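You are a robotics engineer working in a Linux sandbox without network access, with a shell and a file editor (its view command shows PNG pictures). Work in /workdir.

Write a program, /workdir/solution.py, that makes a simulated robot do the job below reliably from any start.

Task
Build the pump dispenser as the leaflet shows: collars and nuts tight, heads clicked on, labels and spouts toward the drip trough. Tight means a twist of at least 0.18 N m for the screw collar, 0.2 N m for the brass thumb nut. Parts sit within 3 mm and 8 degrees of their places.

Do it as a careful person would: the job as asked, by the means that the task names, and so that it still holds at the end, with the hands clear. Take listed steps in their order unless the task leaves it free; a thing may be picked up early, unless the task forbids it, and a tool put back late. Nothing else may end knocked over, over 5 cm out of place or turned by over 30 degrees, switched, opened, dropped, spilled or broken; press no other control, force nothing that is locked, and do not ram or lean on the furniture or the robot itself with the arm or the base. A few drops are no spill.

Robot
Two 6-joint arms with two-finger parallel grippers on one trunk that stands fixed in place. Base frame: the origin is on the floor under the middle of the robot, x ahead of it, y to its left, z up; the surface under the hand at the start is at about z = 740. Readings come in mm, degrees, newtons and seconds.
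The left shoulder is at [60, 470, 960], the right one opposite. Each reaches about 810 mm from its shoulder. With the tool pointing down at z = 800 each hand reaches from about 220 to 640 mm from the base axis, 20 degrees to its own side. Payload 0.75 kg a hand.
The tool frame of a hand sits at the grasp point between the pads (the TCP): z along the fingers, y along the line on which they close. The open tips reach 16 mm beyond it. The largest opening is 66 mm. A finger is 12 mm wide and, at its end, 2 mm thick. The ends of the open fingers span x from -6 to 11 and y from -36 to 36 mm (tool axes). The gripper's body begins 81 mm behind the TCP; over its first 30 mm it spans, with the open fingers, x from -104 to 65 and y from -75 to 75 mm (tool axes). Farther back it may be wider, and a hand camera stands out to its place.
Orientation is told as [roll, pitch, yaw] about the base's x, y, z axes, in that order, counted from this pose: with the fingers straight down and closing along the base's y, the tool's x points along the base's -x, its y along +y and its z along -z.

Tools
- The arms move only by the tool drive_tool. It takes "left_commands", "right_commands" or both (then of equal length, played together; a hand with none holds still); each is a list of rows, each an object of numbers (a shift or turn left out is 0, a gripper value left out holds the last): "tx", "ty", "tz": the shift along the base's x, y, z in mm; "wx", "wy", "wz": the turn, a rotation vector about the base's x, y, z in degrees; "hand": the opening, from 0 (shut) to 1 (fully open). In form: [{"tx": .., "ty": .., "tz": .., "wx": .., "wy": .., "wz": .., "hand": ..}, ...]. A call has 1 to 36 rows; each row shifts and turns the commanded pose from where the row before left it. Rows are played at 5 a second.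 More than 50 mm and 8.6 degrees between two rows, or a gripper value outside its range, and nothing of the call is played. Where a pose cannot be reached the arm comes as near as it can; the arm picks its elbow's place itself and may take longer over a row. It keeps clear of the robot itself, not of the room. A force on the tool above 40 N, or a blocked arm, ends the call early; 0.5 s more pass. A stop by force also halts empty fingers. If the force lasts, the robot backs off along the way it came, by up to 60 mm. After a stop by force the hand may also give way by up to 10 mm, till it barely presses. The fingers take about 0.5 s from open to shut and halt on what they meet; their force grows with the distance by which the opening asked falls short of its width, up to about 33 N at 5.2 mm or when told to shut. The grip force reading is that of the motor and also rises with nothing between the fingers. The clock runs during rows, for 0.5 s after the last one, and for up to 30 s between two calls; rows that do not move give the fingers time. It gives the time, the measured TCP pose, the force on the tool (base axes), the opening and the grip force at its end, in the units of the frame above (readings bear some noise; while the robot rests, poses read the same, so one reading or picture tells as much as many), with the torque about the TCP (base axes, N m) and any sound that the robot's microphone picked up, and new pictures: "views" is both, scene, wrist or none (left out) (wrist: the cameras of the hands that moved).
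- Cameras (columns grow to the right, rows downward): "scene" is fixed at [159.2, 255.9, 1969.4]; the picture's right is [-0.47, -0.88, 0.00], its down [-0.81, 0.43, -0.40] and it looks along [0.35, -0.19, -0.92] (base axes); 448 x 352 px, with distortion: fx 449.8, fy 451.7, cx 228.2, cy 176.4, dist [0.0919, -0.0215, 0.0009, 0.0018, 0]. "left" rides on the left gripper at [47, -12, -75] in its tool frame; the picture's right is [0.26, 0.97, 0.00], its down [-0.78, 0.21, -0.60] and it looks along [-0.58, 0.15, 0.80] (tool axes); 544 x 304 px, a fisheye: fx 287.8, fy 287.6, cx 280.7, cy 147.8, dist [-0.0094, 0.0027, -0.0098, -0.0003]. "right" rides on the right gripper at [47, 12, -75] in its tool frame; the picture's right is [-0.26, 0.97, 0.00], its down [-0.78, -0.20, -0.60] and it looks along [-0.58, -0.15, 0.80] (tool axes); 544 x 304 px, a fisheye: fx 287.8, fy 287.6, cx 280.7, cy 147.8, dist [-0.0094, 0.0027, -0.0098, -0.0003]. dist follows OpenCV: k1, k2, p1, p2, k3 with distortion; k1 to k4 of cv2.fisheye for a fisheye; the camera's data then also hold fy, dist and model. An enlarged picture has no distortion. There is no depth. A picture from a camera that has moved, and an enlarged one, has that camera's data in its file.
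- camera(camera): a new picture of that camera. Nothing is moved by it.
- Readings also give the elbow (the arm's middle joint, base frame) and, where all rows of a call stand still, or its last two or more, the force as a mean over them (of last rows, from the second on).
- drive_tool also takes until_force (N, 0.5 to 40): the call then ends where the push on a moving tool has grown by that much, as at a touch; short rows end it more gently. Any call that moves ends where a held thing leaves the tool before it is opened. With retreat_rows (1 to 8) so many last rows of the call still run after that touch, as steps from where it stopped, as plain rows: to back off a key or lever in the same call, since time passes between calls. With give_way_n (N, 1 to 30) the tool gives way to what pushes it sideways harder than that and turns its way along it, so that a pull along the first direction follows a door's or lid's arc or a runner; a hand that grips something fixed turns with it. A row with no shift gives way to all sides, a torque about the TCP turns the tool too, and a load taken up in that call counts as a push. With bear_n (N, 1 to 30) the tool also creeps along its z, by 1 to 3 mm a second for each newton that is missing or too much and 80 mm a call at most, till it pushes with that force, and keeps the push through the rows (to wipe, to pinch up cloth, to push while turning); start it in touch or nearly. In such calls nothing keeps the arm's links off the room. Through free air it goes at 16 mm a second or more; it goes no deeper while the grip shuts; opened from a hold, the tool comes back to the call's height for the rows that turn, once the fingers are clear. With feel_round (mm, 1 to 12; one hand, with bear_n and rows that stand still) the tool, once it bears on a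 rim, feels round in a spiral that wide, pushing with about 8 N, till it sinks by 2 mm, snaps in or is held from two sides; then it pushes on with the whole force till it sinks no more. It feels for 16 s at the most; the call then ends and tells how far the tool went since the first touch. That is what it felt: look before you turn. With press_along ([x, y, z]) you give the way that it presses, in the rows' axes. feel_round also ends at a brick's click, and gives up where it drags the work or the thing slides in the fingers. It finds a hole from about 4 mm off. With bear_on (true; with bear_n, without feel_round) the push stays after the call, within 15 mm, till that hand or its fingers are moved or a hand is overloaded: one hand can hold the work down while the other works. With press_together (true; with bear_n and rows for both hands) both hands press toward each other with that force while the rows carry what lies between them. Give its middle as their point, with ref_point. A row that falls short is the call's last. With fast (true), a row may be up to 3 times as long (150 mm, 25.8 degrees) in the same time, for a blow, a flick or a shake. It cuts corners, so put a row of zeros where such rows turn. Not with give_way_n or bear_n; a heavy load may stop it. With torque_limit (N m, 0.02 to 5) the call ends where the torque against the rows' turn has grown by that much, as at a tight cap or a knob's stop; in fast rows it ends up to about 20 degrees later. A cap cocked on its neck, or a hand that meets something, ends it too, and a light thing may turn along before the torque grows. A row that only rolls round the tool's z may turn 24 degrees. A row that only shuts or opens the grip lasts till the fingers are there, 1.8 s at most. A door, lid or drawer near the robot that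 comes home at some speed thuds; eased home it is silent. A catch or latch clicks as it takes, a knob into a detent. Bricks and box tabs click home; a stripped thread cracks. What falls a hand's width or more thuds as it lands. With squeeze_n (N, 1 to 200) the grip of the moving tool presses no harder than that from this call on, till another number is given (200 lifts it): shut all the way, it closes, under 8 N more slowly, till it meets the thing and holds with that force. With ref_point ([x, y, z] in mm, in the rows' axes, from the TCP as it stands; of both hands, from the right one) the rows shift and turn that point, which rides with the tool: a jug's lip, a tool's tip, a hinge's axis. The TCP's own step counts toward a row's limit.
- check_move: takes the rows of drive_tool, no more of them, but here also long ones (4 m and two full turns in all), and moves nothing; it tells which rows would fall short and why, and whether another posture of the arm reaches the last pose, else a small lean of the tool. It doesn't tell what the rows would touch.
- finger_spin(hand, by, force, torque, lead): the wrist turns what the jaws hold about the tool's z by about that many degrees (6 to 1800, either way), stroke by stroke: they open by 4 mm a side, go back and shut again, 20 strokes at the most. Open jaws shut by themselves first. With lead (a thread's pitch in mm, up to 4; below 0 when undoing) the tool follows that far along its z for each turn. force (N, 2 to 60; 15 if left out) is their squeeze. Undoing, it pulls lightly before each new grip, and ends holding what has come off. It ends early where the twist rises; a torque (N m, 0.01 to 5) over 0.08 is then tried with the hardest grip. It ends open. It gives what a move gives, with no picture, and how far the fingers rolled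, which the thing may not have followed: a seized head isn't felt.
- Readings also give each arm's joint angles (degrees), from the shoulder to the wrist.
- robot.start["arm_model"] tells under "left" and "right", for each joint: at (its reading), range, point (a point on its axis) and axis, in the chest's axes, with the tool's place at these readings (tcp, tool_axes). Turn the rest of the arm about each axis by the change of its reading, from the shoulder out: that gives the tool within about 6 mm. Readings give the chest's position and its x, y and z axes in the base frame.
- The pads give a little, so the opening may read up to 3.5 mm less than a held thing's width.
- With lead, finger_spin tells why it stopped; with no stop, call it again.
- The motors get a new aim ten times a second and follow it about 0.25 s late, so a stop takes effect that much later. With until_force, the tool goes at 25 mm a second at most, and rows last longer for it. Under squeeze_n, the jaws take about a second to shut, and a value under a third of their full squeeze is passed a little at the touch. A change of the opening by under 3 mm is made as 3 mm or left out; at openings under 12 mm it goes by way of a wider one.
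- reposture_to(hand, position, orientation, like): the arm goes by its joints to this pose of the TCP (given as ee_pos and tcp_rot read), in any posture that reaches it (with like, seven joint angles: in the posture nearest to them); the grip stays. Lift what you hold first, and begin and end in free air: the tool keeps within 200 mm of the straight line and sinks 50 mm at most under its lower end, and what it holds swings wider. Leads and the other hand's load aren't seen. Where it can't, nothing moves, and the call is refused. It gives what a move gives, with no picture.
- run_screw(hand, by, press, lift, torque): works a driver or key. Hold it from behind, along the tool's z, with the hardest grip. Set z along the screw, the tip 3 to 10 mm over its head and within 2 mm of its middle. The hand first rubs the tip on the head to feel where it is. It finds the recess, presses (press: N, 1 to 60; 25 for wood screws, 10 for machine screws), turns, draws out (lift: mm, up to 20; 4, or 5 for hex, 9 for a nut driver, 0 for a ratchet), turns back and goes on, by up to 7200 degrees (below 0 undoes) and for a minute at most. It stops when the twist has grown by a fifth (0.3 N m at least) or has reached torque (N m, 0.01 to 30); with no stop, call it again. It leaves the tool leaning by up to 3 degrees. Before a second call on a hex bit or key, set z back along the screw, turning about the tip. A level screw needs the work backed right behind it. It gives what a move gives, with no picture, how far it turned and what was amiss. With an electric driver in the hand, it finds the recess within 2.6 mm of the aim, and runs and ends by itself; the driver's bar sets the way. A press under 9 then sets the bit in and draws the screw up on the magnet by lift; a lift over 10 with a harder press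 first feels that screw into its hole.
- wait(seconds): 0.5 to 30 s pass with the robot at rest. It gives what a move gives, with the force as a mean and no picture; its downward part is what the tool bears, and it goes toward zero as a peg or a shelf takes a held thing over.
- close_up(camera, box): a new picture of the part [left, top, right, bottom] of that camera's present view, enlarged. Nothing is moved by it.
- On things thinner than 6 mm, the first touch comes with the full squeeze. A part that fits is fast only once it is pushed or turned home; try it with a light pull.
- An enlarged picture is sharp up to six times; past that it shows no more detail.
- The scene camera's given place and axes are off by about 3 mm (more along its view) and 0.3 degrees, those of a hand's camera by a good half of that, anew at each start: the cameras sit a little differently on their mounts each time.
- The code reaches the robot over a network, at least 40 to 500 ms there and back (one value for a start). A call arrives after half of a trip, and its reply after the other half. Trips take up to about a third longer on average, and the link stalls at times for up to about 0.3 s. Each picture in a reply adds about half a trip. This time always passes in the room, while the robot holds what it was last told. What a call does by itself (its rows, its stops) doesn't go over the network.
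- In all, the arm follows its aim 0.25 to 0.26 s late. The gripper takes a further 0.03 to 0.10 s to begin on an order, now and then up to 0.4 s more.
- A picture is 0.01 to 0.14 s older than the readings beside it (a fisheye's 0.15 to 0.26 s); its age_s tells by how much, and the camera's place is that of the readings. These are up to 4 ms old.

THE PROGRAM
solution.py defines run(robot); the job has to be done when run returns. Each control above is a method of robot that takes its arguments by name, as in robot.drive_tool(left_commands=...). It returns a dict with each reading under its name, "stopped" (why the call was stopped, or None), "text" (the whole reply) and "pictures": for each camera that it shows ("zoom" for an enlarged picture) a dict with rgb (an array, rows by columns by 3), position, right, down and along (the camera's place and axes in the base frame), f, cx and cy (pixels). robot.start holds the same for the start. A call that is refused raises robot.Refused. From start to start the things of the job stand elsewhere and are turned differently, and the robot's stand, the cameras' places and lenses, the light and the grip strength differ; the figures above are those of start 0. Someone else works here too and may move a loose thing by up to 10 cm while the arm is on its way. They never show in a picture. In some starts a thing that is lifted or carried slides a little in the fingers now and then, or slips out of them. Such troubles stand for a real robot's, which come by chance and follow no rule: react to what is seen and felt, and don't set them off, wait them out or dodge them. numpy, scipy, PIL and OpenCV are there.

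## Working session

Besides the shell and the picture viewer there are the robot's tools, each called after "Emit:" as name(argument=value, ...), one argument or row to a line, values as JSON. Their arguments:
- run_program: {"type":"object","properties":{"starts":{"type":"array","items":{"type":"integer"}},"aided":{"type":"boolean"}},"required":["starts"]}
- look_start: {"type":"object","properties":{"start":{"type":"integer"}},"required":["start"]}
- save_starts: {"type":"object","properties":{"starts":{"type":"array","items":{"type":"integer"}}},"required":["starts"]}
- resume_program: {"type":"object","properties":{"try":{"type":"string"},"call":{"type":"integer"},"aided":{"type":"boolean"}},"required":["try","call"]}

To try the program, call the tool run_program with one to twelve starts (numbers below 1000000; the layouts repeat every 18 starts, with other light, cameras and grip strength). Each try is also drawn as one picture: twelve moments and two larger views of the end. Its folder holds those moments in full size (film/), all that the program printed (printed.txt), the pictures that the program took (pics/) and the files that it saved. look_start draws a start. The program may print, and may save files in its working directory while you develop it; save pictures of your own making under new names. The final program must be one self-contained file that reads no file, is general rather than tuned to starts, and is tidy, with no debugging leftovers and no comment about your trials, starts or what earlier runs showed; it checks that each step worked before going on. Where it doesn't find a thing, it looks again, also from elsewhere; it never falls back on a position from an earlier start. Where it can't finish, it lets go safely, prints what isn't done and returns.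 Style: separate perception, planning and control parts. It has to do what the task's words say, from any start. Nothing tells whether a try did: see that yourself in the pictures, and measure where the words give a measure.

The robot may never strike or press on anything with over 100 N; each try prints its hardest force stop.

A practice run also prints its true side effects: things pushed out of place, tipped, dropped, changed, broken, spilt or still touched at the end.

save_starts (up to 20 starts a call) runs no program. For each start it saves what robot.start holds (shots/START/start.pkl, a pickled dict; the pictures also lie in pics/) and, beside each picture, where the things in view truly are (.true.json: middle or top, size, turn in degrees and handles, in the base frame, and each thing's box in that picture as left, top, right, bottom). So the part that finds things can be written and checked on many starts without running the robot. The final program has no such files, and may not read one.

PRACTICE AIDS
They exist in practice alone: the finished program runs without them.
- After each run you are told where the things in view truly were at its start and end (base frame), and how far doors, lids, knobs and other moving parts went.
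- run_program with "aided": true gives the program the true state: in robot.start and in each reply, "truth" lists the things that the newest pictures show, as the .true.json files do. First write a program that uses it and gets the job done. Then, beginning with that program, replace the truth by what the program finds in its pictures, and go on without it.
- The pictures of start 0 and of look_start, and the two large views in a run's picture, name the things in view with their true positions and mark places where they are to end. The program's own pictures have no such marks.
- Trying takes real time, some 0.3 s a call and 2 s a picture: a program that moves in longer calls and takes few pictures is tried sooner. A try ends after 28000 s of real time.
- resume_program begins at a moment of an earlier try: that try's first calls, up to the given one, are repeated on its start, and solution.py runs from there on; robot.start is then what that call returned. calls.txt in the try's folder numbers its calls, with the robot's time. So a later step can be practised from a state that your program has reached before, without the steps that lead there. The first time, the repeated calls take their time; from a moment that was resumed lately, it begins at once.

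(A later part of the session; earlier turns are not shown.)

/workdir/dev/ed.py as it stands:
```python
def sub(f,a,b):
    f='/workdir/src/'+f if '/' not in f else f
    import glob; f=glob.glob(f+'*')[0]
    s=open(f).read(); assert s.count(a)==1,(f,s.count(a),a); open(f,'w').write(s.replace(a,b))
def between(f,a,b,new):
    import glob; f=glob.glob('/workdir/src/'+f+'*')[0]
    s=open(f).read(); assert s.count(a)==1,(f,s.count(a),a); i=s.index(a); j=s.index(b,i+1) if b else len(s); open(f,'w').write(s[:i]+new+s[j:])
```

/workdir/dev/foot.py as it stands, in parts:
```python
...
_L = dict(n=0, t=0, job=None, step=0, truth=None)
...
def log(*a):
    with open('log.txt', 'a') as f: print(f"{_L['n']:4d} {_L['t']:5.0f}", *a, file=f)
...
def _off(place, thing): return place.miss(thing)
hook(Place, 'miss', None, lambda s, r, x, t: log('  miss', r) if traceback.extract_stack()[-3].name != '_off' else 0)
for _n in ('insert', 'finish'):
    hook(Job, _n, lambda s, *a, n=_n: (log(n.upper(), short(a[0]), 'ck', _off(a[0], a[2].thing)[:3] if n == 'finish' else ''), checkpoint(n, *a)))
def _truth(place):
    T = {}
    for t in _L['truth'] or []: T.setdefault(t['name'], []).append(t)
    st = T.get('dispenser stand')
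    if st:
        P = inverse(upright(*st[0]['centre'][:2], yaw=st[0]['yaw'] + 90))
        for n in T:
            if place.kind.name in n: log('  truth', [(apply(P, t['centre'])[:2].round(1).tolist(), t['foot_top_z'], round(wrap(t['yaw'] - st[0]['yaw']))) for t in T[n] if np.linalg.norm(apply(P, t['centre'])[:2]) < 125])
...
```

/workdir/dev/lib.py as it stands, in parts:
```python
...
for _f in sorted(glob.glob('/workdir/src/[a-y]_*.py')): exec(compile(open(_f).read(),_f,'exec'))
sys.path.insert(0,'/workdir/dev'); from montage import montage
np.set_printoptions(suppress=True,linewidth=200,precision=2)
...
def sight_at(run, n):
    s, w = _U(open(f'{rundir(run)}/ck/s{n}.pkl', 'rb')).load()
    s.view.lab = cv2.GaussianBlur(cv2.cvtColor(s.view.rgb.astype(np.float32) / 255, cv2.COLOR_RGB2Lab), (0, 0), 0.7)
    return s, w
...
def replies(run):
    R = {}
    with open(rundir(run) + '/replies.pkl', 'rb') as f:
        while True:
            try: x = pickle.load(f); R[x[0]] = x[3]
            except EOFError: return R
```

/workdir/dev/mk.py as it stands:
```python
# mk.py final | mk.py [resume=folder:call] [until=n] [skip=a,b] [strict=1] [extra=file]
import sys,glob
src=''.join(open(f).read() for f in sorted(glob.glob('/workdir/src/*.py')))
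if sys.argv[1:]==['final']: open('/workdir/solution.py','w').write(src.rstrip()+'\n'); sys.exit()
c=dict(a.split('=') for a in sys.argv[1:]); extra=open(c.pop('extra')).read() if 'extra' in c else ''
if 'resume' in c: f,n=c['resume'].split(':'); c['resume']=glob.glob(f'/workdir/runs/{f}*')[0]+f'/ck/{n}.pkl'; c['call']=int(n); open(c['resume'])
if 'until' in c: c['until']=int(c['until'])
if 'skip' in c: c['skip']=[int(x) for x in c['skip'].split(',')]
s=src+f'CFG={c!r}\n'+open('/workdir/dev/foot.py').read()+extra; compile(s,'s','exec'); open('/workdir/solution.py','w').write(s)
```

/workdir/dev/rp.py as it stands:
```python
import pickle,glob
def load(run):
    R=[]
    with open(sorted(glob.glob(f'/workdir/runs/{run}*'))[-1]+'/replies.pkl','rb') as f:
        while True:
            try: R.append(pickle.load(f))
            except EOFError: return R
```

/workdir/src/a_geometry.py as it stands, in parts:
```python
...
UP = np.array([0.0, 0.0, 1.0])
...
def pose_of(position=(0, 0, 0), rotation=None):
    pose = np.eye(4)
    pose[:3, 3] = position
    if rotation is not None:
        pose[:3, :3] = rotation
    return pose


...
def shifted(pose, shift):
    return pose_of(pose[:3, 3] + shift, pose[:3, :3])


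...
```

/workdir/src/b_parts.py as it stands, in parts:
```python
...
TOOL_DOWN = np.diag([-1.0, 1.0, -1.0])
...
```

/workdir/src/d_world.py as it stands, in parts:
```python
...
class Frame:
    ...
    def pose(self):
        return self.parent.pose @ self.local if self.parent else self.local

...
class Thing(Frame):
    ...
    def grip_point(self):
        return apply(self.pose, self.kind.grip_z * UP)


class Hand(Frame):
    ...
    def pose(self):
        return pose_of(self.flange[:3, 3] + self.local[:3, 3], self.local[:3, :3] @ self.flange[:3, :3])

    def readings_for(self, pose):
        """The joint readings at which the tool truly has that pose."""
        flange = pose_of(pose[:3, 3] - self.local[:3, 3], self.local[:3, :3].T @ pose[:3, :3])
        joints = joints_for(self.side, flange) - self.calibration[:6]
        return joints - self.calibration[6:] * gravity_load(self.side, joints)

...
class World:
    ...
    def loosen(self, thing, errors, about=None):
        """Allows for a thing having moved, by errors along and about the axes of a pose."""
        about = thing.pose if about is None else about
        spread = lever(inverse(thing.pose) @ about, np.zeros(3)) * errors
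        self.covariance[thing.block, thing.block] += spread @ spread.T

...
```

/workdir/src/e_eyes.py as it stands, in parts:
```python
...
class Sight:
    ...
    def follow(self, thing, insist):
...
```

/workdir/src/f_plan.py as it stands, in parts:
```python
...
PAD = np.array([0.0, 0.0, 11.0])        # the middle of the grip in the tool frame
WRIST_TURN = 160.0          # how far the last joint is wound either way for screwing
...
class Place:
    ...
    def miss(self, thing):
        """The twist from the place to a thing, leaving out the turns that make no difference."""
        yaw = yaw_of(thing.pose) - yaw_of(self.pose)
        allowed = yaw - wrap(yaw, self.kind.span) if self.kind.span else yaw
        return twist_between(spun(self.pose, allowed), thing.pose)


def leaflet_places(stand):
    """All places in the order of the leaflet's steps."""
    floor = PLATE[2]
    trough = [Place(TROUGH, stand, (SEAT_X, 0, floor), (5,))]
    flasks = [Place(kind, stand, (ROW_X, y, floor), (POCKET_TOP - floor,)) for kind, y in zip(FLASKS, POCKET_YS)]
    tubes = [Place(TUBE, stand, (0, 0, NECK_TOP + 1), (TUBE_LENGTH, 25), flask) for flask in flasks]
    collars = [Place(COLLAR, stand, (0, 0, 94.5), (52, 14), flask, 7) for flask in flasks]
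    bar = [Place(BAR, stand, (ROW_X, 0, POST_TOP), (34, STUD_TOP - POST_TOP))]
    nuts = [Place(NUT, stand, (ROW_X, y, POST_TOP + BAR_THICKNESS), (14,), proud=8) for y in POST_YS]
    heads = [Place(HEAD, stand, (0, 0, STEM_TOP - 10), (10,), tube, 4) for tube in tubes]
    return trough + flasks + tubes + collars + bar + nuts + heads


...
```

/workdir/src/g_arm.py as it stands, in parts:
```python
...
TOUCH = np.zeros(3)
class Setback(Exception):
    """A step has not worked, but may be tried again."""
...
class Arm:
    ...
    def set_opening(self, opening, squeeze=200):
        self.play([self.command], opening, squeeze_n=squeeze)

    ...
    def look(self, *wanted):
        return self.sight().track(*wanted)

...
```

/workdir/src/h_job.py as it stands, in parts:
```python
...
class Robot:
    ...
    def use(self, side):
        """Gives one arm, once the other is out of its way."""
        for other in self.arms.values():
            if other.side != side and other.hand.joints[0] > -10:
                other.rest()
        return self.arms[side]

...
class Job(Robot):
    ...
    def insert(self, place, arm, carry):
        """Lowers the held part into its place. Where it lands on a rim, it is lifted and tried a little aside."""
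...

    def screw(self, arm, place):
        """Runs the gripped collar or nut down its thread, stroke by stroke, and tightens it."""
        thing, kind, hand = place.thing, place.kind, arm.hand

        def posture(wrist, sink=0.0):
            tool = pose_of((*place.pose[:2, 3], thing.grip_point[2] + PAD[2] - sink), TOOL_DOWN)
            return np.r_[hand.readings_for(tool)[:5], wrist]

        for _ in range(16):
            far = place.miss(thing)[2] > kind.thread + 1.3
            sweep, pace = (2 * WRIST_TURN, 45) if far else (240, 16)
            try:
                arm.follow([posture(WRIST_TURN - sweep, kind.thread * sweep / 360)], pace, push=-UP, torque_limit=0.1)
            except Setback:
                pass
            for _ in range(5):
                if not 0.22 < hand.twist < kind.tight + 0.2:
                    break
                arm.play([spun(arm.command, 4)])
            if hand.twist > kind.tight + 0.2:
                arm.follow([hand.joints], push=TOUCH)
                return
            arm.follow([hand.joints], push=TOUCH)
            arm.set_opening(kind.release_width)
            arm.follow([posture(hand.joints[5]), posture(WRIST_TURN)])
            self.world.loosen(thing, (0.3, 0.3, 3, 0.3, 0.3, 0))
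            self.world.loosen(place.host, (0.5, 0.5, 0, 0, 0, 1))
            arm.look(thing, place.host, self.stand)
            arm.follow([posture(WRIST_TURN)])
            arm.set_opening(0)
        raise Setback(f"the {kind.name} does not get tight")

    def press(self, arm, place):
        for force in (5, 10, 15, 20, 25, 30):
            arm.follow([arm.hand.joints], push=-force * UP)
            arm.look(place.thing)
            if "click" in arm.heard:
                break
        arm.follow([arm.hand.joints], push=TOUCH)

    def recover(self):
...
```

Emit:
resume_program(
  try="012_start2",
  call=271,
  aided=true,
)

```text
start 2: the program ran to its end; ended at 658 s after 125 calls; force stops 0; side effects: ds pump0 is still touched; ds collar1 is still touched; picture: runs/015_start2/film.png
truly, at the start (base frame, mm): dispenser stand middle [519.0, 119.0, 812.0], turned -85.0 degrees; drip trough middle [387.0, 90.0, 749.0], turned -62.0 degrees; shampoo flask middle [548.0, 372.0, 793.0], turned -76.0 degrees; dip tube middle [646.0, 431.0, 821.0], turned -89.0 degrees; conditioner flask middle [333.0, 358.0, 793.0], turned -67.0 degrees; dip tube middle [647.0, 371.0, 821.0], turned -89.0 degrees; body wash flask middle [386.0, 490.0, 793.0], turned -52.0 degrees; dip tube middle [648.0, 311.0, 821.0], turned -89.0 degrees; locking bar middle [637.0, -196.0, 762.0], turned -76.0 degrees; screw collar middle [400.0, -96.0, 748.0], turned -71.0 degrees; pump head middle [482.0, -94.0, 751.0], turned -93.0 degrees; screw collar middle [413.0, -165.0, 748.0], turned -80.0 degrees; pump head middle [481.0, -164.0, 751.0], turned -87.0 degrees; screw collar middle [487.0, -212.0, 748.0], turned -85.0 degrees; pump head middle [551.0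, -210.0, 751.0], turned -80.0 degrees; brass thumb nut middle [419.0, -253.0, 747.0], turned -47.0 degrees
truly, at the end (base frame, mm): dispenser stand middle [422.0, 211.0, 812.0], turned -80.0 degrees; drip trough middle [389.0, 205.0, 759.0], turned -80.0 degrees; shampoo flask middle [431.0, 279.0, 803.0], turned -80.0 degrees; dip tube middle [432.0, 279.0, 829.0], turned 26.0 degrees; conditioner flask middle [444.0, 214.0, 803.0], turned -169.0 degrees; dip tube middle [444.0, 214.0, 829.0], turned 25.0 degrees; body wash flask middle [455.0, 150.0, 803.0], turned -81.0 degrees; dip tube middle [455.0, 149.0, 829.0], turned 130.0 degrees; locking bar middle [637.0, -196.0, 762.0], turned -76.0 degrees; screw collar middle [382.0, 19.0, 748.0], turned -101.0 degrees; pump head middle [482.0, -94.0, 751.0], turned -93.0 degrees; screw collar middle [431.0, 278.0, 853.0], turned -17.0 degrees; pump head middle [481.0, -164.0, 751.0], turned -87.0 degrees; screw collar middle [314.0, -2.0, 748.0], turned -86.0 degrees; pump head middle [551.0, -210.0, 751.0], turned -80.0 degrees; brass thumb nut middle [419.0, -253.0, 747.0], turned -47.0 degrees
FAILED Setback('the screw collar does not get tight')
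```

```bash
cd /workdir && dev/lg 015 271 318 200 | grep -v 'opening\|move l [0-9]* err'; python - <<'E'
import sys; sys.path.insert(0,'dev')
from rp import load
print([(n,t['yaw']) for n,name,k,r in load('015') for t in r.get('truth',[]) if t['name']=='screw collar' and t['centre'][2]>800 and name=='camera'])
E
```

```text
 271     0 resumed; drift [np.float64(0.04), np.float64(0.02)]
 271     0 STEP 9 ck
 271     0 INSERT colla ck 
 273   432   look 0.5s  colla 0.75 d0.5/0.1 stand 0.78 d2.1/0.5 shamp 0.71 d2.0/0.5 | tro88 con65 tub75
 274   435   move l 10 touch err [ 0.   0.6  0.8 -0.3  0.2 -0.2] [0.7, 0.3, 4.1] tw -0.05
 275   435   look 0.4s  colla 0.78 d0.2/0.1 stand 0.78 d0.2/0.1 shamp 0.72 d0.2/0.2 | tro89 con65 tub79
 276   437   move l 11 touch err [ 0.1  0.6  0.7 -0.2  0.2 -0.3] [0.4, -0.6, 2.7] tw -0.03
 277   437   look 0.4s  colla 0.78 d0.1/0.1 stand 0.75 d0.5/0.1 shamp 0.71 d0.5/0.1 | tro88 con65 tub75 col85
 277   437   miss [-0.1  0.7 45.4 -0.2  0.1 -0. ]
 278   440   move l 28 touch err [-0.2  0.5 -0.2 -0.2  0.2 -0.3] [0.2, 0.1, 2.5] tw -0.05
 279   440   look 0.6s  colla 0.76 d0.1/0.3 stand 0.78 d0.7/0.1 shamp 0.71 d0.6/0.1 | tro90 con68 tub74 tub69
 281   442   look 0.4s  colla 0.78 d0.1/0.4 stand 0.74 d0.3/0.1 shamp 0.71 d0.3/0.1 | tro89 con68 tub71 tub70
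 282   444   move l 8 touch err [ 0.2 -0.5  2.9 -0.2 -0.4 -0.2] [1.3, 0.9, 6.8] tw -0.06
 283   444   look 0.4s  colla 0.74 d0.0/0.1 stand 0.78 d0.4/0.2 shamp 0.81 d0.5/0.1 | tro93 con62 tub74 tub67
 283   444   miss [ 0.2 -0.2 10.3 -0.3 -0.5 -0. ]
 284   446   move l 3 touch err [-0.1 -0.5  1.6  0.  -0.1 -0.1] [-6.9, 4.1, 3.9] tw -0.09
 284   446 FINISH colla ck [-0.1 -0.6  7.1]
 284   446   miss [-0.1 -0.6  7.1  0.  -0.1 -0. ]
 285   448   > drive_tool {'torque_limit': 0.1, 'fast': True} stopped in row 6 (left hand): the torque grew by the amount asked; the commanded pose is now the measured one
 285   448 SETBACK the left arm stopped: stopped in row 6 (left hand): the torque grew by the amount asked; the commanded pose is now the measured one
 286   449   move l 0 touch err [ 0.3 -0.3 -0.1 -0.1 -0.1  0.1] [0.9, -1.6, -3.6] tw -0.00
 289   453   look 0.7s  colla 0.62 d1.7/2.7 shamp 0.78 d0.6/1.5 stand 0.75 d0.7/0.2 | tro89 con61 tub15 tub75
 291   456   miss [ 0.7 -0.1  6.2 -0.1  1.  -0. ]
 292   458   > drive_tool {'torque_limit': 0.1, 'fast': True} stopped in row 6 (left hand): the torque grew by the amount asked; the commanded pose is now the measured one
 292   458 SETBACK the left arm stopped: stopped in row 6 (left hand): the torque grew by the amount asked; the commanded pose is now the measured one
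 293   460   move l 0 touch err [ 0.  -0.4 -0.1 -0.   0.   0. ] [0.4, -1.7, -3.0] tw 0.05
 296   463   look 0.7s  colla 0.62 d1.1/0.3 shamp 0.78 d0.9/0.4 stand 0.73 d0.5/0.1 | tro89 con65 tub14 tub75
 298   466   miss [ 0.8 -0.1  6.5 -0.1  1.  -0. ]
 299   473   move l 5 touch err [ 5.3 -0.9  4.9  1.1 -0.4  0.3] [1.4, -2.0, 6.1] tw 0.06
 300   474   move l 7 touch err [ 2.6 -1.7  5.5  1.  -0.5 -0.2] [-6.0, 2.3, 0.2] tw -0.01
 303   480   look 0.7s  colla 0.71 d2.8/0.6 shamp 0.76 d1.0/0.4 stand 0.75 d0.9/0.3 | tro91 con65 tub14 tub67
 305   483   miss [ 1.1 -0.1  3.7 -0.1  1.4 -0. ]
 306   491   > drive_tool {'torque_limit': 0.1} stopped in row 26 (left hand): the torque grew by the amount asked; the commanded pose is now the measured one
 306   491 SETBACK the left arm stopped: stopped in row 26 (left hand): the torque grew by the amount asked; the commanded pose is now the measured one
 307   492   move l 0 touch err [ 0.3 -0.4 -0.1 -0.1 -0.1 -0. ] [-1.1, -0.2, -2.5] tw 0.01
 310   497   look 0.7s  colla 0.76 d2.3/0.9 shamp 0.80 d1.3/1.0 stand 0.78 d0.9/0.2 | tro88 con66 tub68 tub69
 312   500   miss [ 0.6 -0.6  2.2  0.2  1.1 -0. ]
 313   504   > drive_tool {'torque_limit': 0.1} stopped in row 9 (left hand): the held thing left the tool; the commanded pose is now the measured one
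 313   504 SETBACK the left arm stopped: stopped in row 9 (left hand): the held thing left the tool; the commanded pose is now the measured one
 314   505   move l 2 touch err [ 1.9 -1.2  0.2 -0.3 -0.6 -0. ] [2.5, -2.2, -3.1] tw 0.06
 317   508   look 0.6s  colla 0.69 d1.0/0.3 shamp 0.77 d0.6/0.3 stand 0.74 d0.3/0.1 | tro92 con62 tub62 tub68
[(273, 173.0), (275, 173.0), (277, 173.0), (279, 173.0), (281, 173.0), (283, 173.0), (289, 103.0), (296, 46.0), (303, 94.0), (310, -90.0), (317, -86.0), (324, 0.0), (331, 24.0), (338, -82.0), (345, -80.0), (352, -101.0), (359, -107.0), (366, -120.0), (373, 13.0), (380, -15.0), (387, -14.0), (394, -17.0)]
```

```bash
cd /workdir
cat > /tmp/e.py <<'E'
import sys; sys.path.insert(0,'/workdir/dev')
from ed import *
between('h_','    def screw(self, arm, place):','    def press','''    def screw(self, arm, place):
        """Runs the gripped collar or nut down its thread with a light grip, and tightens it with a hard one."""
        thing, kind, hand = place.thing, place.kind, arm.hand

        def posture(wrist):
            tool = pose_of((*place.pose[:2, 3], thing.grip_point[2] + PAD[2]), TOOL_DOWN)
            return np.r_[hand.readings_for(tool)[:5], wrist]

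        def twist(angle):
            thing.local = shifted(thing.local, -angle / 360 * kind.thread * UP)
            arm.follow([posture(hand.joints[5] - angle)], push=-UP)

        def wind_back():
            arm.follow([hand.joints], push=TOUCH)
            arm.set_opening(kind.release_width)
            arm.follow([posture(hand.joints[5]), posture(WRIST_TURN)])
            self.world.loosen(thing, (0.3, 0.3, 1.5, 0.3, 0.3, 0))
            self.world.loosen(place.host, (0.5, 0.5, 0, 0, 0, 0.5))
            arm.look(thing, place.host, place.stand)
            arm.follow([posture(WRIST_TURN)])

        def tightens():
            strains = 0
            arm.set_opening(0)
            while strains < 4 and hand.twist < kind.tight + 0.2 and hand.joints[5] > 15 - WRIST_TURN:
                strained = hand.twist > 0.25
                twist(5 if strained else 15)
                strains += strained
            return hand.twist >= kind.tight + 0.2

        for _ in range(12):
            angle = 360 * (place.miss(thing)[2] - 0.3) / kind.thread
            if angle > 60:
                arm.set_opening(0, 9)
                twist(min(angle, 2 * WRIST_TURN))
                wind_back()
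            if angle < 2 * WRIST_TURN:
                break
        for _ in range(4):
            if tightens():
                arm.follow([hand.joints], push=TOUCH)
                return
            wind_back()
        raise Setback(f"the {kind.name} does not get tight")

''')
sub('f_','(52, 14), flask, 7)','(52, 14), flask, 7.5)')
sub('/workdir/dev/foot.py',"log('  miss', r) if","log('  miss', r, _tr(s)) if")
sub('/workdir/dev/foot.py',"def _truth(place):","""def _tr(place):
    c = [t for t in _L['truth'] or [] if place.kind.name in t['name'] and np.linalg.norm(t['centre'][:2] - place.pose[:2, 3]) < 35]
    return f"T {c[0]['foot_top_z'][0]:.0f} y{c[0]['yaw']:.0f} t{c[0]['tilt']:.0f}" if c else ''
def _truth(place):""")
E
python /tmp/e.py && python dev/mk.py resume=012:271 strict=1 until=17
```

```text
(no output)
```

Emit:
resume_program(
  try="012_start2",
  call=271,
  aided=true,
)

```text
start 2: the program ran to its end; ended at 1551 s after 722 calls; force stops 0; side effects: ds head2 is still touched; picture: runs/016_start2/film.png
truly, at the start (base frame, mm): dispenser stand middle [519.0, 119.0, 812.0], turned -85.0 degrees; drip trough middle [387.0, 90.0, 749.0], turned -62.0 degrees; shampoo flask middle [548.0, 372.0, 793.0], turned -76.0 degrees; dip tube middle [646.0, 431.0, 821.0], turned -89.0 degrees; conditioner flask middle [333.0, 358.0, 793.0], turned -67.0 degrees; dip tube middle [647.0, 371.0, 821.0], turned -89.0 degrees; body wash flask middle [386.0, 490.0, 793.0], turned -52.0 degrees; dip tube middle [648.0, 311.0, 821.0], turned -89.0 degrees; locking bar middle [637.0, -196.0, 762.0], turned -76.0 degrees; screw collar middle [400.0, -96.0, 748.0], turned -71.0 degrees; pump head middle [482.0, -94.0, 751.0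], turned -93.0 degrees; screw collar middle [413.0, -165.0, 748.0], turned -80.0 degrees; pump head middle [481.0, -164.0, 751.0], turned -87.0 degrees; screw collar middle [487.0, -212.0, 748.0], turned -85.0 degrees; pump head middle [551.0, -210.0, 751.0], turned -80.0 degrees; brass thumb nut middle [419.0, -253.0, 747.0], turned -47.0 degrees
truly, at the end (base frame, mm): dispenser stand middle [420.0, 210.0, 812.0], turned -80.0 degrees; drip trough middle [387.0, 205.0, 759.0], turned -80.0 degrees; shampoo flask middle [430.0, 279.0, 803.0], turned -82.0 degrees; dip tube middle [430.0, 279.0, 829.0], turned 53.0 degrees; conditioner flask middle [441.0, 214.0, 803.0], turned -170.0 degrees; dip tube middle [442.0, 214.0, 829.0], turned 23.0 degrees; body wash flask middle [452.0, 149.0, 803.0], turned -82.0 degrees; dip tube middle [452.0, 149.0, 829.0], turned -22.0 degrees; locking bar middle [440.0, 214.0, 866.0], turned -80.0 degrees; screw collar middle [452.0, 149.0, 853.0], turned -81.0 degrees; pump head middle [254.0, -69.0, 751.0], turned -3.0 degrees; screw collar middle [430.0, 279.0, 853.0], turned -21.0 degrees; pump head middle [412.0, 276.0, 897.0], turned -81.0 degrees; screw collar middle [442.0, 213.0, 853.0], turned -122.0 degrees; pump head middle [425.0, 208.0, 908.0], turned -81.0 degrees; brass thumb nut middle [422.0, 324.0, 878.0], turned -166.0 degrees
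FAILED Setback('the pump head does not go in')
```

```bash
cd /workdir && grep 'PICK\|INSERT\|FINISH\|DONE\|truth\|miss\|  >\|SETBACK\|find' runs/016*/log.txt | cut -c1-150 | sed 's/  */ /g'
```

```text
 271 0 INSERT colla ck 
 279 439 miss [-0.2 -0.4 45.3 -0.2 -0.1 -0. ] T 890 y173 t1
 285 446 miss [ 1.1 -0.7 13.1 -0.5 -0.5 -0. ] T 858 y173 t2
 289 450 miss [ 0. -0.6 7.2 0.1 -0.1 -0. ] T 853 y173 t2
 290 452 FINISH colla ck [-0.3 -1.3 6.6]
 290 452 miss [-0.3 -1.3 6.6 -0. -0. -0. ] T 852 y173 t1
 297 466 miss [ 0.1 -0.9 4.3 0.2 0.8 -0. ] T 850 y-145 t0
 304 481 miss [ 0.4 -0.7 1.9 0.4 1. 0. ] T 847 y-105 t0
 322 509 DONE colla [ 0.1 -0.5 -0.1 1.3 0.3 0. ]
 322 509 truth [([20.8, 66.4], [845.0, 861.0], 58)]
 322 509 PICK left colla [317. -0. 740.] cost 1.4 tilt 0
 331 523 INSERT colla ck 
 337 532 miss [-0.5 -0.4 45.5 -0.4 0.2 -0. ] T 890 y65 t1
 341 538 miss [ 0.5 0.3 10.7 -0.4 -0.2 0. ] T 856 y65 t1
 342 540 FINISH colla ck [-0.5 -0.3 7.1]
 342 540 miss [-0.5 -0.3 7.1 -0. 0.2 0. ] T 852 y65 t1
 349 555 miss [-0.1 -0.1 4. 0.3 1.4 0. ] T 850 y107 t0
 356 569 miss [0.1 0.1 1.2 0.5 1.7 0. ] T 847 y150 t0
 381 608 DONE colla [ 0.1 -0.1 -0.7 -0.4 0.7 -0. ]
 381 608 truth [([20.8, 66.4], [845.0, 861.0], 59), ([21.4, 0.3], [845.0, 861.0], -44)]
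 381 608 PICK left colla [384. 20. 740.] cost 1.4 tilt 0
 392 624 INSERT colla ck 
 406 639 miss [-0.2 -0.3 45.6 -0.1 0.1 0. ] T 891 y72 t2
 412 647 miss [ 0.6 -0.8 9.4 -0.1 0. 0. ] T 855 y71 t2
 413 649 FINISH colla ck [ 1. -1.2 9.1]
 413 649 miss [ 1. -1.2 9.1 -0.2 -0.1 0. ] T 855 y71 t2
 420 664 miss [ 1. -1.1 6.5 -0.2 -0.1 0. ] T 852 y108 t0
 427 679 miss [ 0.9 -1.1 3.9 -0.3 -0.1 0. ] T 850 y148 t0
 434 694 miss [ 0.9 -1. 1.3 -0.3 -0.1 0. ] T 847 y-171 t0
 457 730 DONE colla [ 0.5 -1.1 -0.8 -0.6 -0. 0. ]
 457 730 truth [([21.9, -65.8], [845.0, 861.0], -1), ([20.8, 66.4], [845.0, 861.0], 59), ([21.4, 0.3], [845.0, 861.0], -44)]
 457 730 PICK right bar [ 639. -198. 758.] cost 3.2 tilt 20
 474 758 PICK left bar [328. 8. 740.] cost 2.6 tilt 0
 485 778 INSERT bar ck 
 491 786 miss [-0.7 0.2 27.3 -0.1 0.4 -0.3] T 887 y-80 t1
 503 798 miss [-0.5 -0.8 23.4 -0.3 -0.1 0. ] T 884 y-80 t1
 511 806 miss [-0.1 -0.8 22.9 -0.2 -0.3 -0.1] T 878 y-80 t2
 519 814 miss [ 1. -1. 16.3 -0.2 0. -0.2] T 875 y-80 t1
 520 816 FINISH bar ck [0.5 0.1 1.3]
 523 819 DONE bar [ 0.1 0.3 1.9 0.1 1.8 -0.1]
 523 819 truth [([20.4, 0.5], [862.0, 870.0], 0)]
 523 819 PICK right nut [ 421. -253. 740.] cost 0.3 tilt 0
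 540 845 PICK right nut [ 527. -293. 740.] cost 0.3 tilt 0
 555 869 PICK left nut [295. -10. 740.] cost 2.7 tilt 0
 566 889 INSERT nut ck 
 578 902 miss [ 1. -0.3 7.2 0. -0.1 -0. ] T 876 y-153 t0
 579 904 FINISH nut ck [ 0.9 -0.4 7.1]
 579 904 miss [ 0.9 -0.4 7.1 -0.1 -0.5 -0. ] T 876 y-153 t0
 586 918 miss [ 0.7 -0.3 5.4 -0.1 -0.8 -0. ] T 876 y-110 t0
 593 933 miss [ 0.5 -0.1 3.8 -0.2 -1. -0. ] T 875 y-68 t0
 600 948 miss [ 0.4 -0.1 2.7 -0.2 -1.1 -0. ] T 874 y-25 t0
 697 1112 DONE nut [ 0.4 1. -1.8 -0.5 -1.4 -0. ]
 697 1112 truth [([21.8, 111.9], [870.0, 885.0], -87)]
 697 1112 PICK left nut [257. 49. 740.] cost 2.3 tilt 0
 706 1126 INSERT nut ck 
 720 1143 miss [-0.1 -1.6 14.3 -0.3 -0.2 0. ] 
 724 1147 miss [ 0.2 -0.1 14.4 -0.2 -0.2 0. ] 
 728 1151 miss [ 1.2 -0.1 8.8 -0. -0.1 0. ] 
 729 1153 FINISH nut ck [1.4 0.1 6. ]
 729 1153 miss [ 1.4 0.1 6. -0.2 -0.3 0. ] 
 736 1167 miss [ 1.4 0.3 4.3 -0.2 -0.4 0. ] 
 743 1182 miss [ 1.4 0.3 3.2 -0.3 -0.3 0. ] 
 750 1197 miss [ 1.3 0.4 2.4 -0.4 -0.2 0. ] 
 855 1378 DONE nut [ 2.8 -0.9 -0.7 -3.4 -3.1 0.1]
 855 1378 truth [([21.8, 111.9], [870.0, 885.0], -86)]
 855 1378 PICK right head [ 571. -208. 740.] cost 0.3 tilt 0
 872 1406 PICK right head [ 502. -164. 740.] cost 0.4 tilt 0
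 889 1430 PICK right head [503. -96. 740.] cost 0.4 tilt 0
 906 1455 PICK left head [286. 60. 740.] cost 0.9 tilt 0
 917 1474 INSERT head ck 
 925 1484 miss [ 1.1 -0.4 7.2 -0.1 -0.3 0. ] T 891 y-80 t1
 926 1485 FINISH head ck [ 1.3 -0.6 5.8]
 935 1492 > drive_tool heard: snap
 942 1499 DONE head [ 0.4 0.6 1.4 1.2 -0.6 -0.6]
 942 1499 truth [([2.4, 65.6], [885.0, 909.0], -1)]
 942 1499 PICK left head [328. 7. 740.] cost 0.9 tilt 0
 951 1512 INSERT head ck 
 963 1525 miss [ 1. -0.6 10.9 -0.3 -0.2 0.2] T 896 y-80 t1
 967 1528 miss [ 1.3 -1.6 10.9 -0.5 -0.4 0.1] T 895 y-80 t1
 971 1532 miss [ 2. -0.5 8. -0.4 -0.3 0.2] T 893 y-80 t1
 981 1540 miss [ 0.9 -1.6 11. -0.5 -0.6 0.1] T 895 y-80 t1
 989 1547 miss [ 0.4 0.1 7.9 -0.2 -0.2 -0.1] T 892 y-80 t1
 993 1551 miss [ 2.3 -2.7 10.7 -0.4 -0.4 -0. ] T 896 y-81 t1
 993 1551 SETBACK the pump head does not go in
```

```bash
cd /workdir && awk '/opening 0 [0-9.]+ [0-9.]+$/ {printf "\n%s hard %s %s:", $1,$5,$6} /opening 0 9/ {printf "\n%s light %s %s:", $1,$6,$7} / tw / {printf " %s", $NF}' runs/016*/log.txt | grep -v ':$'
```

```text
 -0.02 -0.08 -0.02 -0.09 -0.00 -0.04 -0.11
291 light 31.6 11.1: 0.17 -0.00
298 light 31.8 7.6: 0.10 0.02
305 light 31.8 6.7: 0.08 0.07
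312 hard 30.6 32.4: 0.09 0.14 0.16 0.16 0.22 0.57 0.05
330 hard 31.2 32.0: -0.09 -0.04 0.01 -0.05 0.05
343 light 31.6 10.3: 0.09 0.03
350 light 31.6 5.8: 0.11 0.04
357 light 31.8 5.9: 0.08 -0.01
364 hard 30.8 32.2: 0.15 0.14 0.08 0.10 0.08 0.11 0.05 0.05 0.06 0.09 0.11 0.30 0.39 0.01
391 hard 30.8 32.0: -0.07 -0.07 0.05 -0.00 0.06
414 light 31.0 10.2: 0.03 0.00
421 light 31.0 8.9: 0.11 0.02
428 light 31.8 8.5: 0.11 -0.03
435 light 31.2 8.5: 0.09 0.02
442 hard 31.2 31.7: 0.13 0.08 0.08 0.13 0.11 0.12 0.12 0.04 0.10 0.07 0.41 0.07
467 hard 31.6 32.1: 0.04
484 hard 31.0 31.5: -0.06 -0.03 -0.04 0.03 0.04 -0.06 -0.03 0.07 0.03
533 hard 23.0 31.8: 0.02
548 hard 24.6 31.7: -0.09
565 hard 23.2 32.0: -0.09 -0.02 -0.13
580 light 23.6 10.9: 0.09 -0.03
587 light 23.6 5.7: 0.12 0.01
594 light 23.8 8.1: 0.07 -0.01
601 light 24.0 7.8: 0.06 -0.02
608 hard 24.6 31.9: 0.14 0.13 0.15 0.04 0.11 0.17 0.07 0.13 0.10 0.13 0.04 0.04 0.07 0.01 0.07 0.05 0.10 0.06 0.09 0.13 0.13 0.02
635 hard 23.2 31.9: 0.08 0.04 0.10 0.10 0.10 0.15 0.09 0.03 0.11 0.12 0.05 0.10 0.13 0.10 0.13 0.10 0.08 0.09 0.05 0.06 0.14 0.00
662 hard 23.2 32.2: 0.11 0.14 0.04 0.04 0.08 0.13 0.07 0.10 0.14 0.12 0.14 0.14 0.07 0.10 0.10 0.11 0.10 0.06 0.00 0.08 0.17 0.00
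689 hard 23.2 32.5: 0.37 0.38 0.40 0.46 -0.07
705 hard 24.6 32.2: -0.05 -0.02 -0.00 0.04 0.10 0.05 -0.05
730 light 24.6 9.7: 0.08 0.07
737 light 23.6 8.2: 0.08 -0.09
744 light 23.6 8.1: 0.10 0.00
751 light 24.0 8.3: 0.12 0.03
758 hard 24.6 32.1: 0.06 0.12 0.11 0.09 0.06 0.08 0.10 0.12 0.08 0.08 0.12 0.09 0.11 0.09 0.08 0.12 0.10 0.11 0.08 0.11 0.09 0.06
785 hard 24.8 31.7: 0.11 0.07 0.06 0.12 0.06 0.11 0.09 0.08 0.11 0.08 0.10 0.12 0.11 0.08 0.06 0.09 0.09 0.12 0.12 0.10 0.12 -0.07
812 hard 24.6 31.7: 0.11 0.08 0.13 0.12 0.08 0.11 0.05 0.13 0.08 0.09 0.08 0.09 0.10 0.07 0.06 0.09 0.10 0.10 0.09 0.08 0.09 -0.03
839 hard 23.2 32.7: 0.11 0.14 0.13 0.08 0.09 0.11 0.10 0.13 0.11 0.19 0.37 0.47 0.05
865 hard 21.6 32.3: -0.06
882 hard 21.6 31.8: 0.09
899 hard 22.0 31.4: 0.11
916 hard 21.6 31.9: 0.03 -0.06 -0.01 0.00 0.06 0.01 0.03 -0.05 -0.03 -0.01
950 hard 21.6 31.7: 0.04 -0.07 0.02 -0.03 -0.02 -0.05 0.05 0.09 0.07 -0.06 -0.05 0.06
```

```bash
cd /workdir
dev/ov 016 2 700 501 576 718 923 961 942; dev/lg 016 917 972 120 | grep -v miss | sed 's/|.*//; s/  */ /g'
```

```text
 917 1474 move l 24 err [ 0.1 0.2 -1. 0.2 -0. 0. ] 
 917 1474 INSERT head ck 
 918 1478 move l 302 err [-0.6 -0.3 -1.1 0.1 -0.1 -0. ] 
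 919 1478 look 0.5s head 0.90 d0.1/0.2 stand 0.73 d2.8/0.4 tube 0.34 d2.3/0.4 
 920 1480 move l 7 touch err [-0.5 1. 0.6 0.2 -0.2 0.2] [1.3, 0.7, 3.1] tw 0.03
 921 1480 look 0.2s head 0.88 d0.0/0.0 stand 0.72 d0.4/0.1 tube 0.24 d0.4/0.1 
 922 1482 move l 1 err [-0.2 -0.1 0.1 -0. 0. -0.1] 
 923 1482 look 0.2s head 0.87 d0.0/0.0 stand 0.70 d0.1/0.0 tube 0.18 d0.1/0.1 
 924 1484 move l 7 touch err [ 1.1 -0.1 4.1 -0.1 -0.2 0. ] [1.2, 0.4, 7.3] tw -0.06
 925 1484 look 0.2s head 0.85 d0.0/0.0 stand 0.72 d0.4/0.1 tube 0.45 d0.3/0.1 
 926 1485 move l 1 touch err [ 1.1 -0.4 3.3 -0.2 -0.5 -0. ] [3.8, -1.2, 8.6] tw -0.01
 926 1485 FINISH head ck [ 1.3 -0.6 5.8]
 927 1487 move l 0 touch err [ 0.3 0.2 -0. 0.1 -0.1 -0.1] [3.1, -1.4, 5.1] tw 0.00
 928 1487 look 0.2s head 0.85 d0.1/0.1 
 929 1488 move l 1 touch err [-0.8 0.8 -0.1 0.1 0.2 0. ] [2.3, -1.9, 6.3] tw 0.06
 930 1488 look 0.2s head 0.83 d0.5/0.1 
 931 1490 move l 1 touch err [-0.3 0.3 -0.7 0. -0.1 -0.1] [5.2, -2.9, 11.7] tw 0.01
 932 1490 look 0.2s head 0.81 d0.5/0.1 
 933 1491 move l 1 touch err [-0.3 0.3 -0.3 0.1 -0. -0. ] [3.9, -2.5, 13.8] tw 0.03
 934 1491 look 0.2s head 0.79 d0.4/0.1 
 935 1492 > drive_tool heard: snap
 935 1492 move l 4 touch err [-0.6 1.7 -3.7 0.5 0.1 -0.1] [2.2, -1.9, 15.6] tw -0.05
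 936 1492 look 0.3s head 0.87 d4.4/0.5 
 937 1494 move l 0 touch err [ 0.3 -0.3 -0.2 0.1 -0.2 -0.1] [4.5, -3.3, 22.5] tw -0.03
 938 1494 look 0.5s head 0.85 d0.5/0.2 
 939 1496 move l 0 touch err [-0.2 -0.1 -0.1 -0.1 0. -0. ] [3.5, -2.6, -0.5] tw -0.01
 940 1497 opening 30 29.6 0.2
 941 1499 move l 33 err [-0.9 0.5 1.2 0. -0.1 0.1] 
 942 1499 look 0.9s head 0.88 d2.5/1.3 stand 0.71 d1.1/0.1 
 942 1499 DONE head [ 0.4 0.6 1.4 1.2 -0.6 -0.6]
 942 1499 truth [([2.4, 65.6], [885.0, 909.0], -1)]
 942 1499 STEP 16 ck
 942 1499 PICK left head [328. 7. 740.] cost 0.9 tilt 0
 943 1503 move l 296 err [ 1.7 0.1 0.7 -0.2 -0.1 0.1] 
 944 1505 move l 147 err [ 0.5 -0.8 1.9 -0. -0. 0. ] 
 945 1505 look 0.3s head 0.88 d2.3/0.4 
 946 1508 move l 24 err [-0.5 1.4 -1.5 0.2 0. -0.2] 
 947 1508 look 0.1s head 0.83 d0.2/0.1 
 948 1509 move l 18 err [ 0.5 0.9 -0.1 0.3 0. 0.2] 
 949 1509 look 0.1s head 0.75 d0.4/0.0 
 950 1510 opening 0 21.6 31.7
 951 1512 move l 22 err [ 0. 0.3 -2.9 0.1 0.1 0.1] 
 951 1512 INSERT head ck 
 952 1516 move l 283 err [ 0.6 1.4 1.4 -0.1 -0.4 0. ] 
 953 1516 look 0.6s head 0.91 d0.9/0.6 stand 0.69 d2.4/0.3 tube 0.43 d2.2/0.3 
 954 1518 move l 12 touch err [-1.2 -1. -0.2 0.1 0.1 -0. ] [0.4, -0.4, 2.3] tw 0.04
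 955 1518 look 0.2s head 0.87 d0.1/0.1 stand 0.71 d0.3/0.1 tube 0.30 d0.2/0.1 
 956 1520 move l 1 err [-1.4 -1.5 -0.7 0. 0.1 -0.1] 
 957 1520 look 0.2s head 0.86 d0.1/0.0 stand 0.68 d0.1/0.0 tube 0.32 d0.1/0.0 
 958 1521 move l 2 err [-1.1 -1.6 0.9 0. 0.1 -0.1] 
 959 1521 look 0.2s head 0.87 d0.0/0.0 stand 0.71 d0.1/0.0 tube 0.28 d0.1/0.0 
 960 1523 move l 3 err [-0.4 0.5 -0.7 -0.1 0.2 0.2] 
 961 1523 look 0.2s head 0.89 d0.0/0.1 stand 0.74 d0.1/0.1 tube 0.15 d0.1/0.1 
 962 1525 move l 3 touch err [ 1. -0.4 7.9 -0.4 -0.3 0.1] [0.3, 0.7, 14.1] tw -0.07
 963 1525 look 0.2s head 0.88 d0.0/0.1 stand 0.70 d0.1/0.0 tube 0.45 d0.1/0.0 
 964 1526 move l 3 touch err [-0.6 -0.2 -0.5 -0. 0.2 0.1] [1.0, -0.4, -3.3] tw 0.02
 965 1526 look 0.2s head 0.89 d0.0/0.0 stand 0.70 d0.6/0.1 tube 0.27 d0.5/0.1 
 966 1528 move l 3 touch err [ 1.6 -1.1 8. -0.4 -0.5 0.1] [1.8, 0.0, 13.6] tw -0.03
 967 1528 look 0.2s head 0.88 d0.0/0.0 stand 0.70 d0.7/0.1 tube 0.41 d0.6/0.1 
 968 1530 move l 2 touch err [-0.3 0.1 -1.1 0. -0.1 0.2] [-7.4, 3.9, -1.7] tw -0.02
 969 1530 look 0.2s head 0.89 d0.0/0.1 stand 0.70 d0.6/0.0 tube 0.40 d0.5/0.0 
 970 1532 move l 5 touch err [ 0.4 -0.3 5. -0.3 -0.3 0.2] [-0.4, 0.2, 8.2] tw -0.05
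 971 1532 look 0.2s head 0.89 d0.0/0.1 stand 0.70 d0.2/0.0 tube 0.43 d0.2/0.0 
 972 1534 move l 7 touch err [-0.2 1.1 -0.1 0. 0.3 0.1] [0.6, 0.3, -5.1] tw 0.05
```

View /workdir/view/a.png

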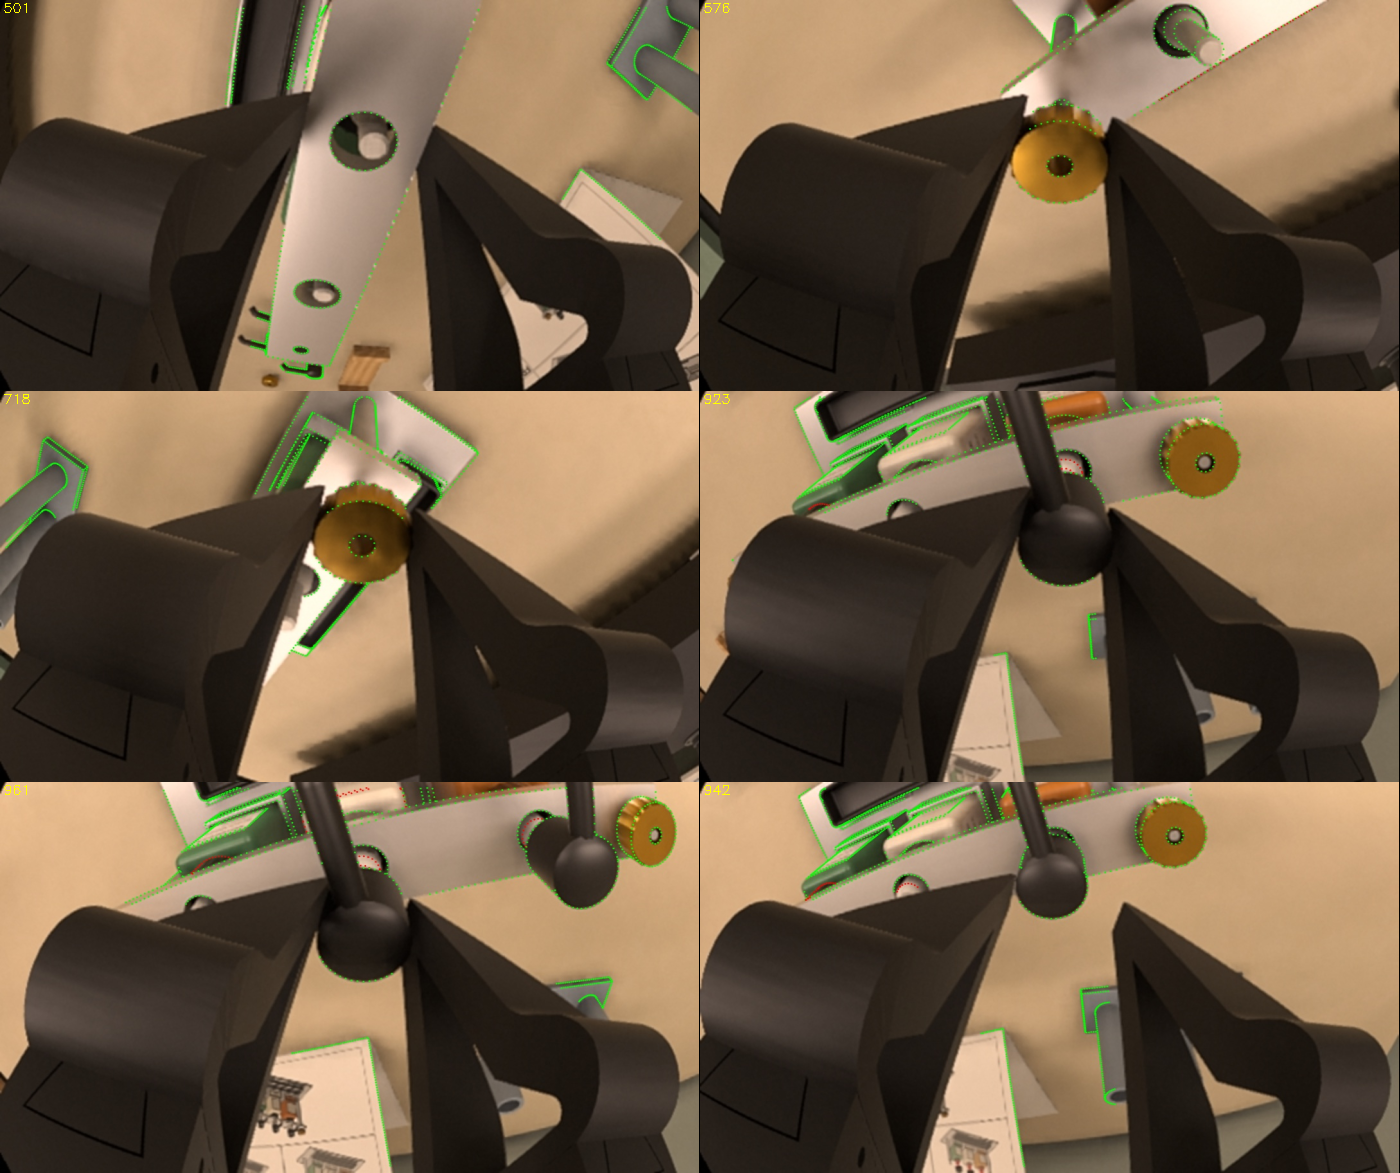

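```bash
cd /workdir && ls -l --time-style=full-iso runs/016*/solution.py runs/016*/log.txt | cut -c30- && dev/lg 016 463 523 130 | grep -v 'miss\|opening' | sed 's/|.*//; s/  */ /g' | grep 'look\|touch' | cut -c1-100 | head -42
```

```text
86 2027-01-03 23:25:36.373955407 +0000 runs/016_start2/log.txt
80 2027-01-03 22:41:28.889507854 +0000 runs/016_start2/solution.py
 464 744 look 0.1s bar 0.94 d0.5/0.1 
 466 746 look 0.1s bar 0.94 d0.3/0.0 
 470 753 look 0.3s bar 0.94 d0.5/0.7 
 471 756 move r 20 touch err [ 1.1 -1.3 -0.5 -0.1 0. 0.1] [-0.1, 0.2, 3.0] tw 0.04
 474 758 look 0.5s bar 0.87 d2.3/0.8 
 479 772 look 0.4s bar 0.98 d2.7/0.7 
 481 774 look 0.0s bar 0.97 d0.3/0.1 
 483 775 look 0.0s bar 0.97 d0.5/0.1 
 487 782 look 0.6s bar 0.93 d0.4/0.4 stand 0.73 d1.5/0.5 
 488 784 move l 12 touch err [-1.1 -0.3 -0.7 0.1 0.4 -0.2] [7.9, -4.7, -1.7] tw -0.06
 489 784 look 0.4s bar 0.95 d0.2/0.1 stand 0.73 d0.8/0.1 
 490 786 move l 11 touch err [-0.8 0.1 0. -0.1 0.1 -0.2] [1.0, -0.4, 1.9] tw -0.03
 491 786 look 0.4s bar 0.94 d0.1/0.0 stand 0.88 d0.7/0.3 
 492 788 move l 2 touch err [-1. -0.8 0.2 0. 0.2 -0.2] [3.5, -0.9, 1.1] tw -0.04
 493 788 look 0.4s bar 0.95 d0.0/0.0 stand 0.89 d0.4/0.1 
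 495 790 look 0.5s bar 0.93 d0.0/0.0 stand 0.90 d0.6/0.1 
 497 792 look 0.5s bar 0.94 d0.0/0.0 stand 0.86 d0.1/0.0 
 499 794 look 0.5s bar 0.94 d0.0/0.0 stand 0.84 d0.1/0.0 
 501 795 look 0.4s bar 0.95 d0.0/0.0 stand 0.78 d0.6/0.1 
 502 798 move l 3 touch err [ 0.1 -0.8 8.5 -0.4 -0.2 0. ] [-1.1, 1.0, 11.3] tw 0.03
 503 798 look 0.5s bar 0.94 d0.0/0.1 stand 0.83 d1.0/0.2 
 504 800 move l 2 touch err [-0.7 -0.8 -0.1 -0.1 0.2 -0. ] [-2.9, 0.9, -2.4] tw 0.04
 505 800 look 0.5s bar 0.95 d0.0/0.0 stand 0.80 d0.4/0.0 
 507 801 look 0.5s bar 0.94 d0.0/0.0 stand 0.87 d0.2/0.1 
 509 803 look 0.5s bar 0.96 d0.0/0.0 stand 0.80 d0.1/0.0 
 510 806 move l 2 touch err [ 0.7 -0.5 7.7 -0.2 -0.4 -0.1] [3.3, -2.5, 5.6] tw -0.06
 511 806 look 0.5s bar 0.94 d0.0/0.0 stand 0.66 d1.3/0.1 
 512 808 move l 2 touch err [-0.7 0.5 -2.9 0.4 0.4 0. ] [-5.6, 2.8, -2.2] tw -0.03
 513 808 look 0.5s bar 0.91 d0.0/0.0 stand 0.80 d0.9/0.2 
 515 810 look 0.4s bar 0.93 d0.0/0.0 stand 0.87 d0.2/0.0 
 517 811 look 0.4s bar 0.93 d0.0/0.0 stand 0.82 d0.3/0.1 
 518 814 move l 10 touch err [-0.3 -0.8 1.2 -0.2 0.1 -0.2] [0.2, -0.9, 1.9] tw 0.07
 519 814 look 0.4s bar 0.92 d0.0/0.0 stand 0.82 d0.4/0.1 
 520 816 move l 15 touch err [ 0.6 0.1 2.9 -0.2 0. -0. ] [0.3, 0.1, 3.7] tw 0.03
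 523 819 look 1.1s bar 0.94 d1.1/1.7 stand 0.83 d0.4/0.1 
```

```bash
cd /workdir
python - <<'E'
import re,collections,glob,sys
sys.path.insert(0,'dev')
from rp import load
print([ (k,v) for n,name,kk,r in load('016') if n==935 for k,v in r.items() if 'heard' in k or 'sound' in k])
Q=collections.defaultdict(list)
for f in glob.glob('runs/01[126]*/log.txt'):
    for l in open(f):
        if ' look ' in l and '|' in l:
            for a,b in re.findall(r'([a-z]{3})(\d+)',l.split('|')[1]): Q[a].append(int(b))
import numpy as np
for k,v in Q.items(): print(k,len(v),np.percentile(v,[0,1,5,25,50]).round())
E
```

```text
[('heard', 'snap')]
tro 195 [ 0.  0. 51. 68. 82.]
con 109 [ 6. 16. 27. 56. 64.]
tub 214 [ 8. 20. 45. 61. 67.]
col 149 [ 2.  4. 15. 44. 66.]
rac 180 [51. 54. 59. 68. 73.]
sha 54 [45. 46. 49. 68. 76.]
lea 137 [64. 71. 80. 91. 93.]
sta 94 [45. 51. 52. 60. 68.]
hea 208 [43. 54. 58. 76. 84.]
bod 92 [48. 55. 62. 71. 73.]
bar 102 [64. 64. 72. 78. 88.]
nut 48 [61. 62. 64. 70. 72.]
```

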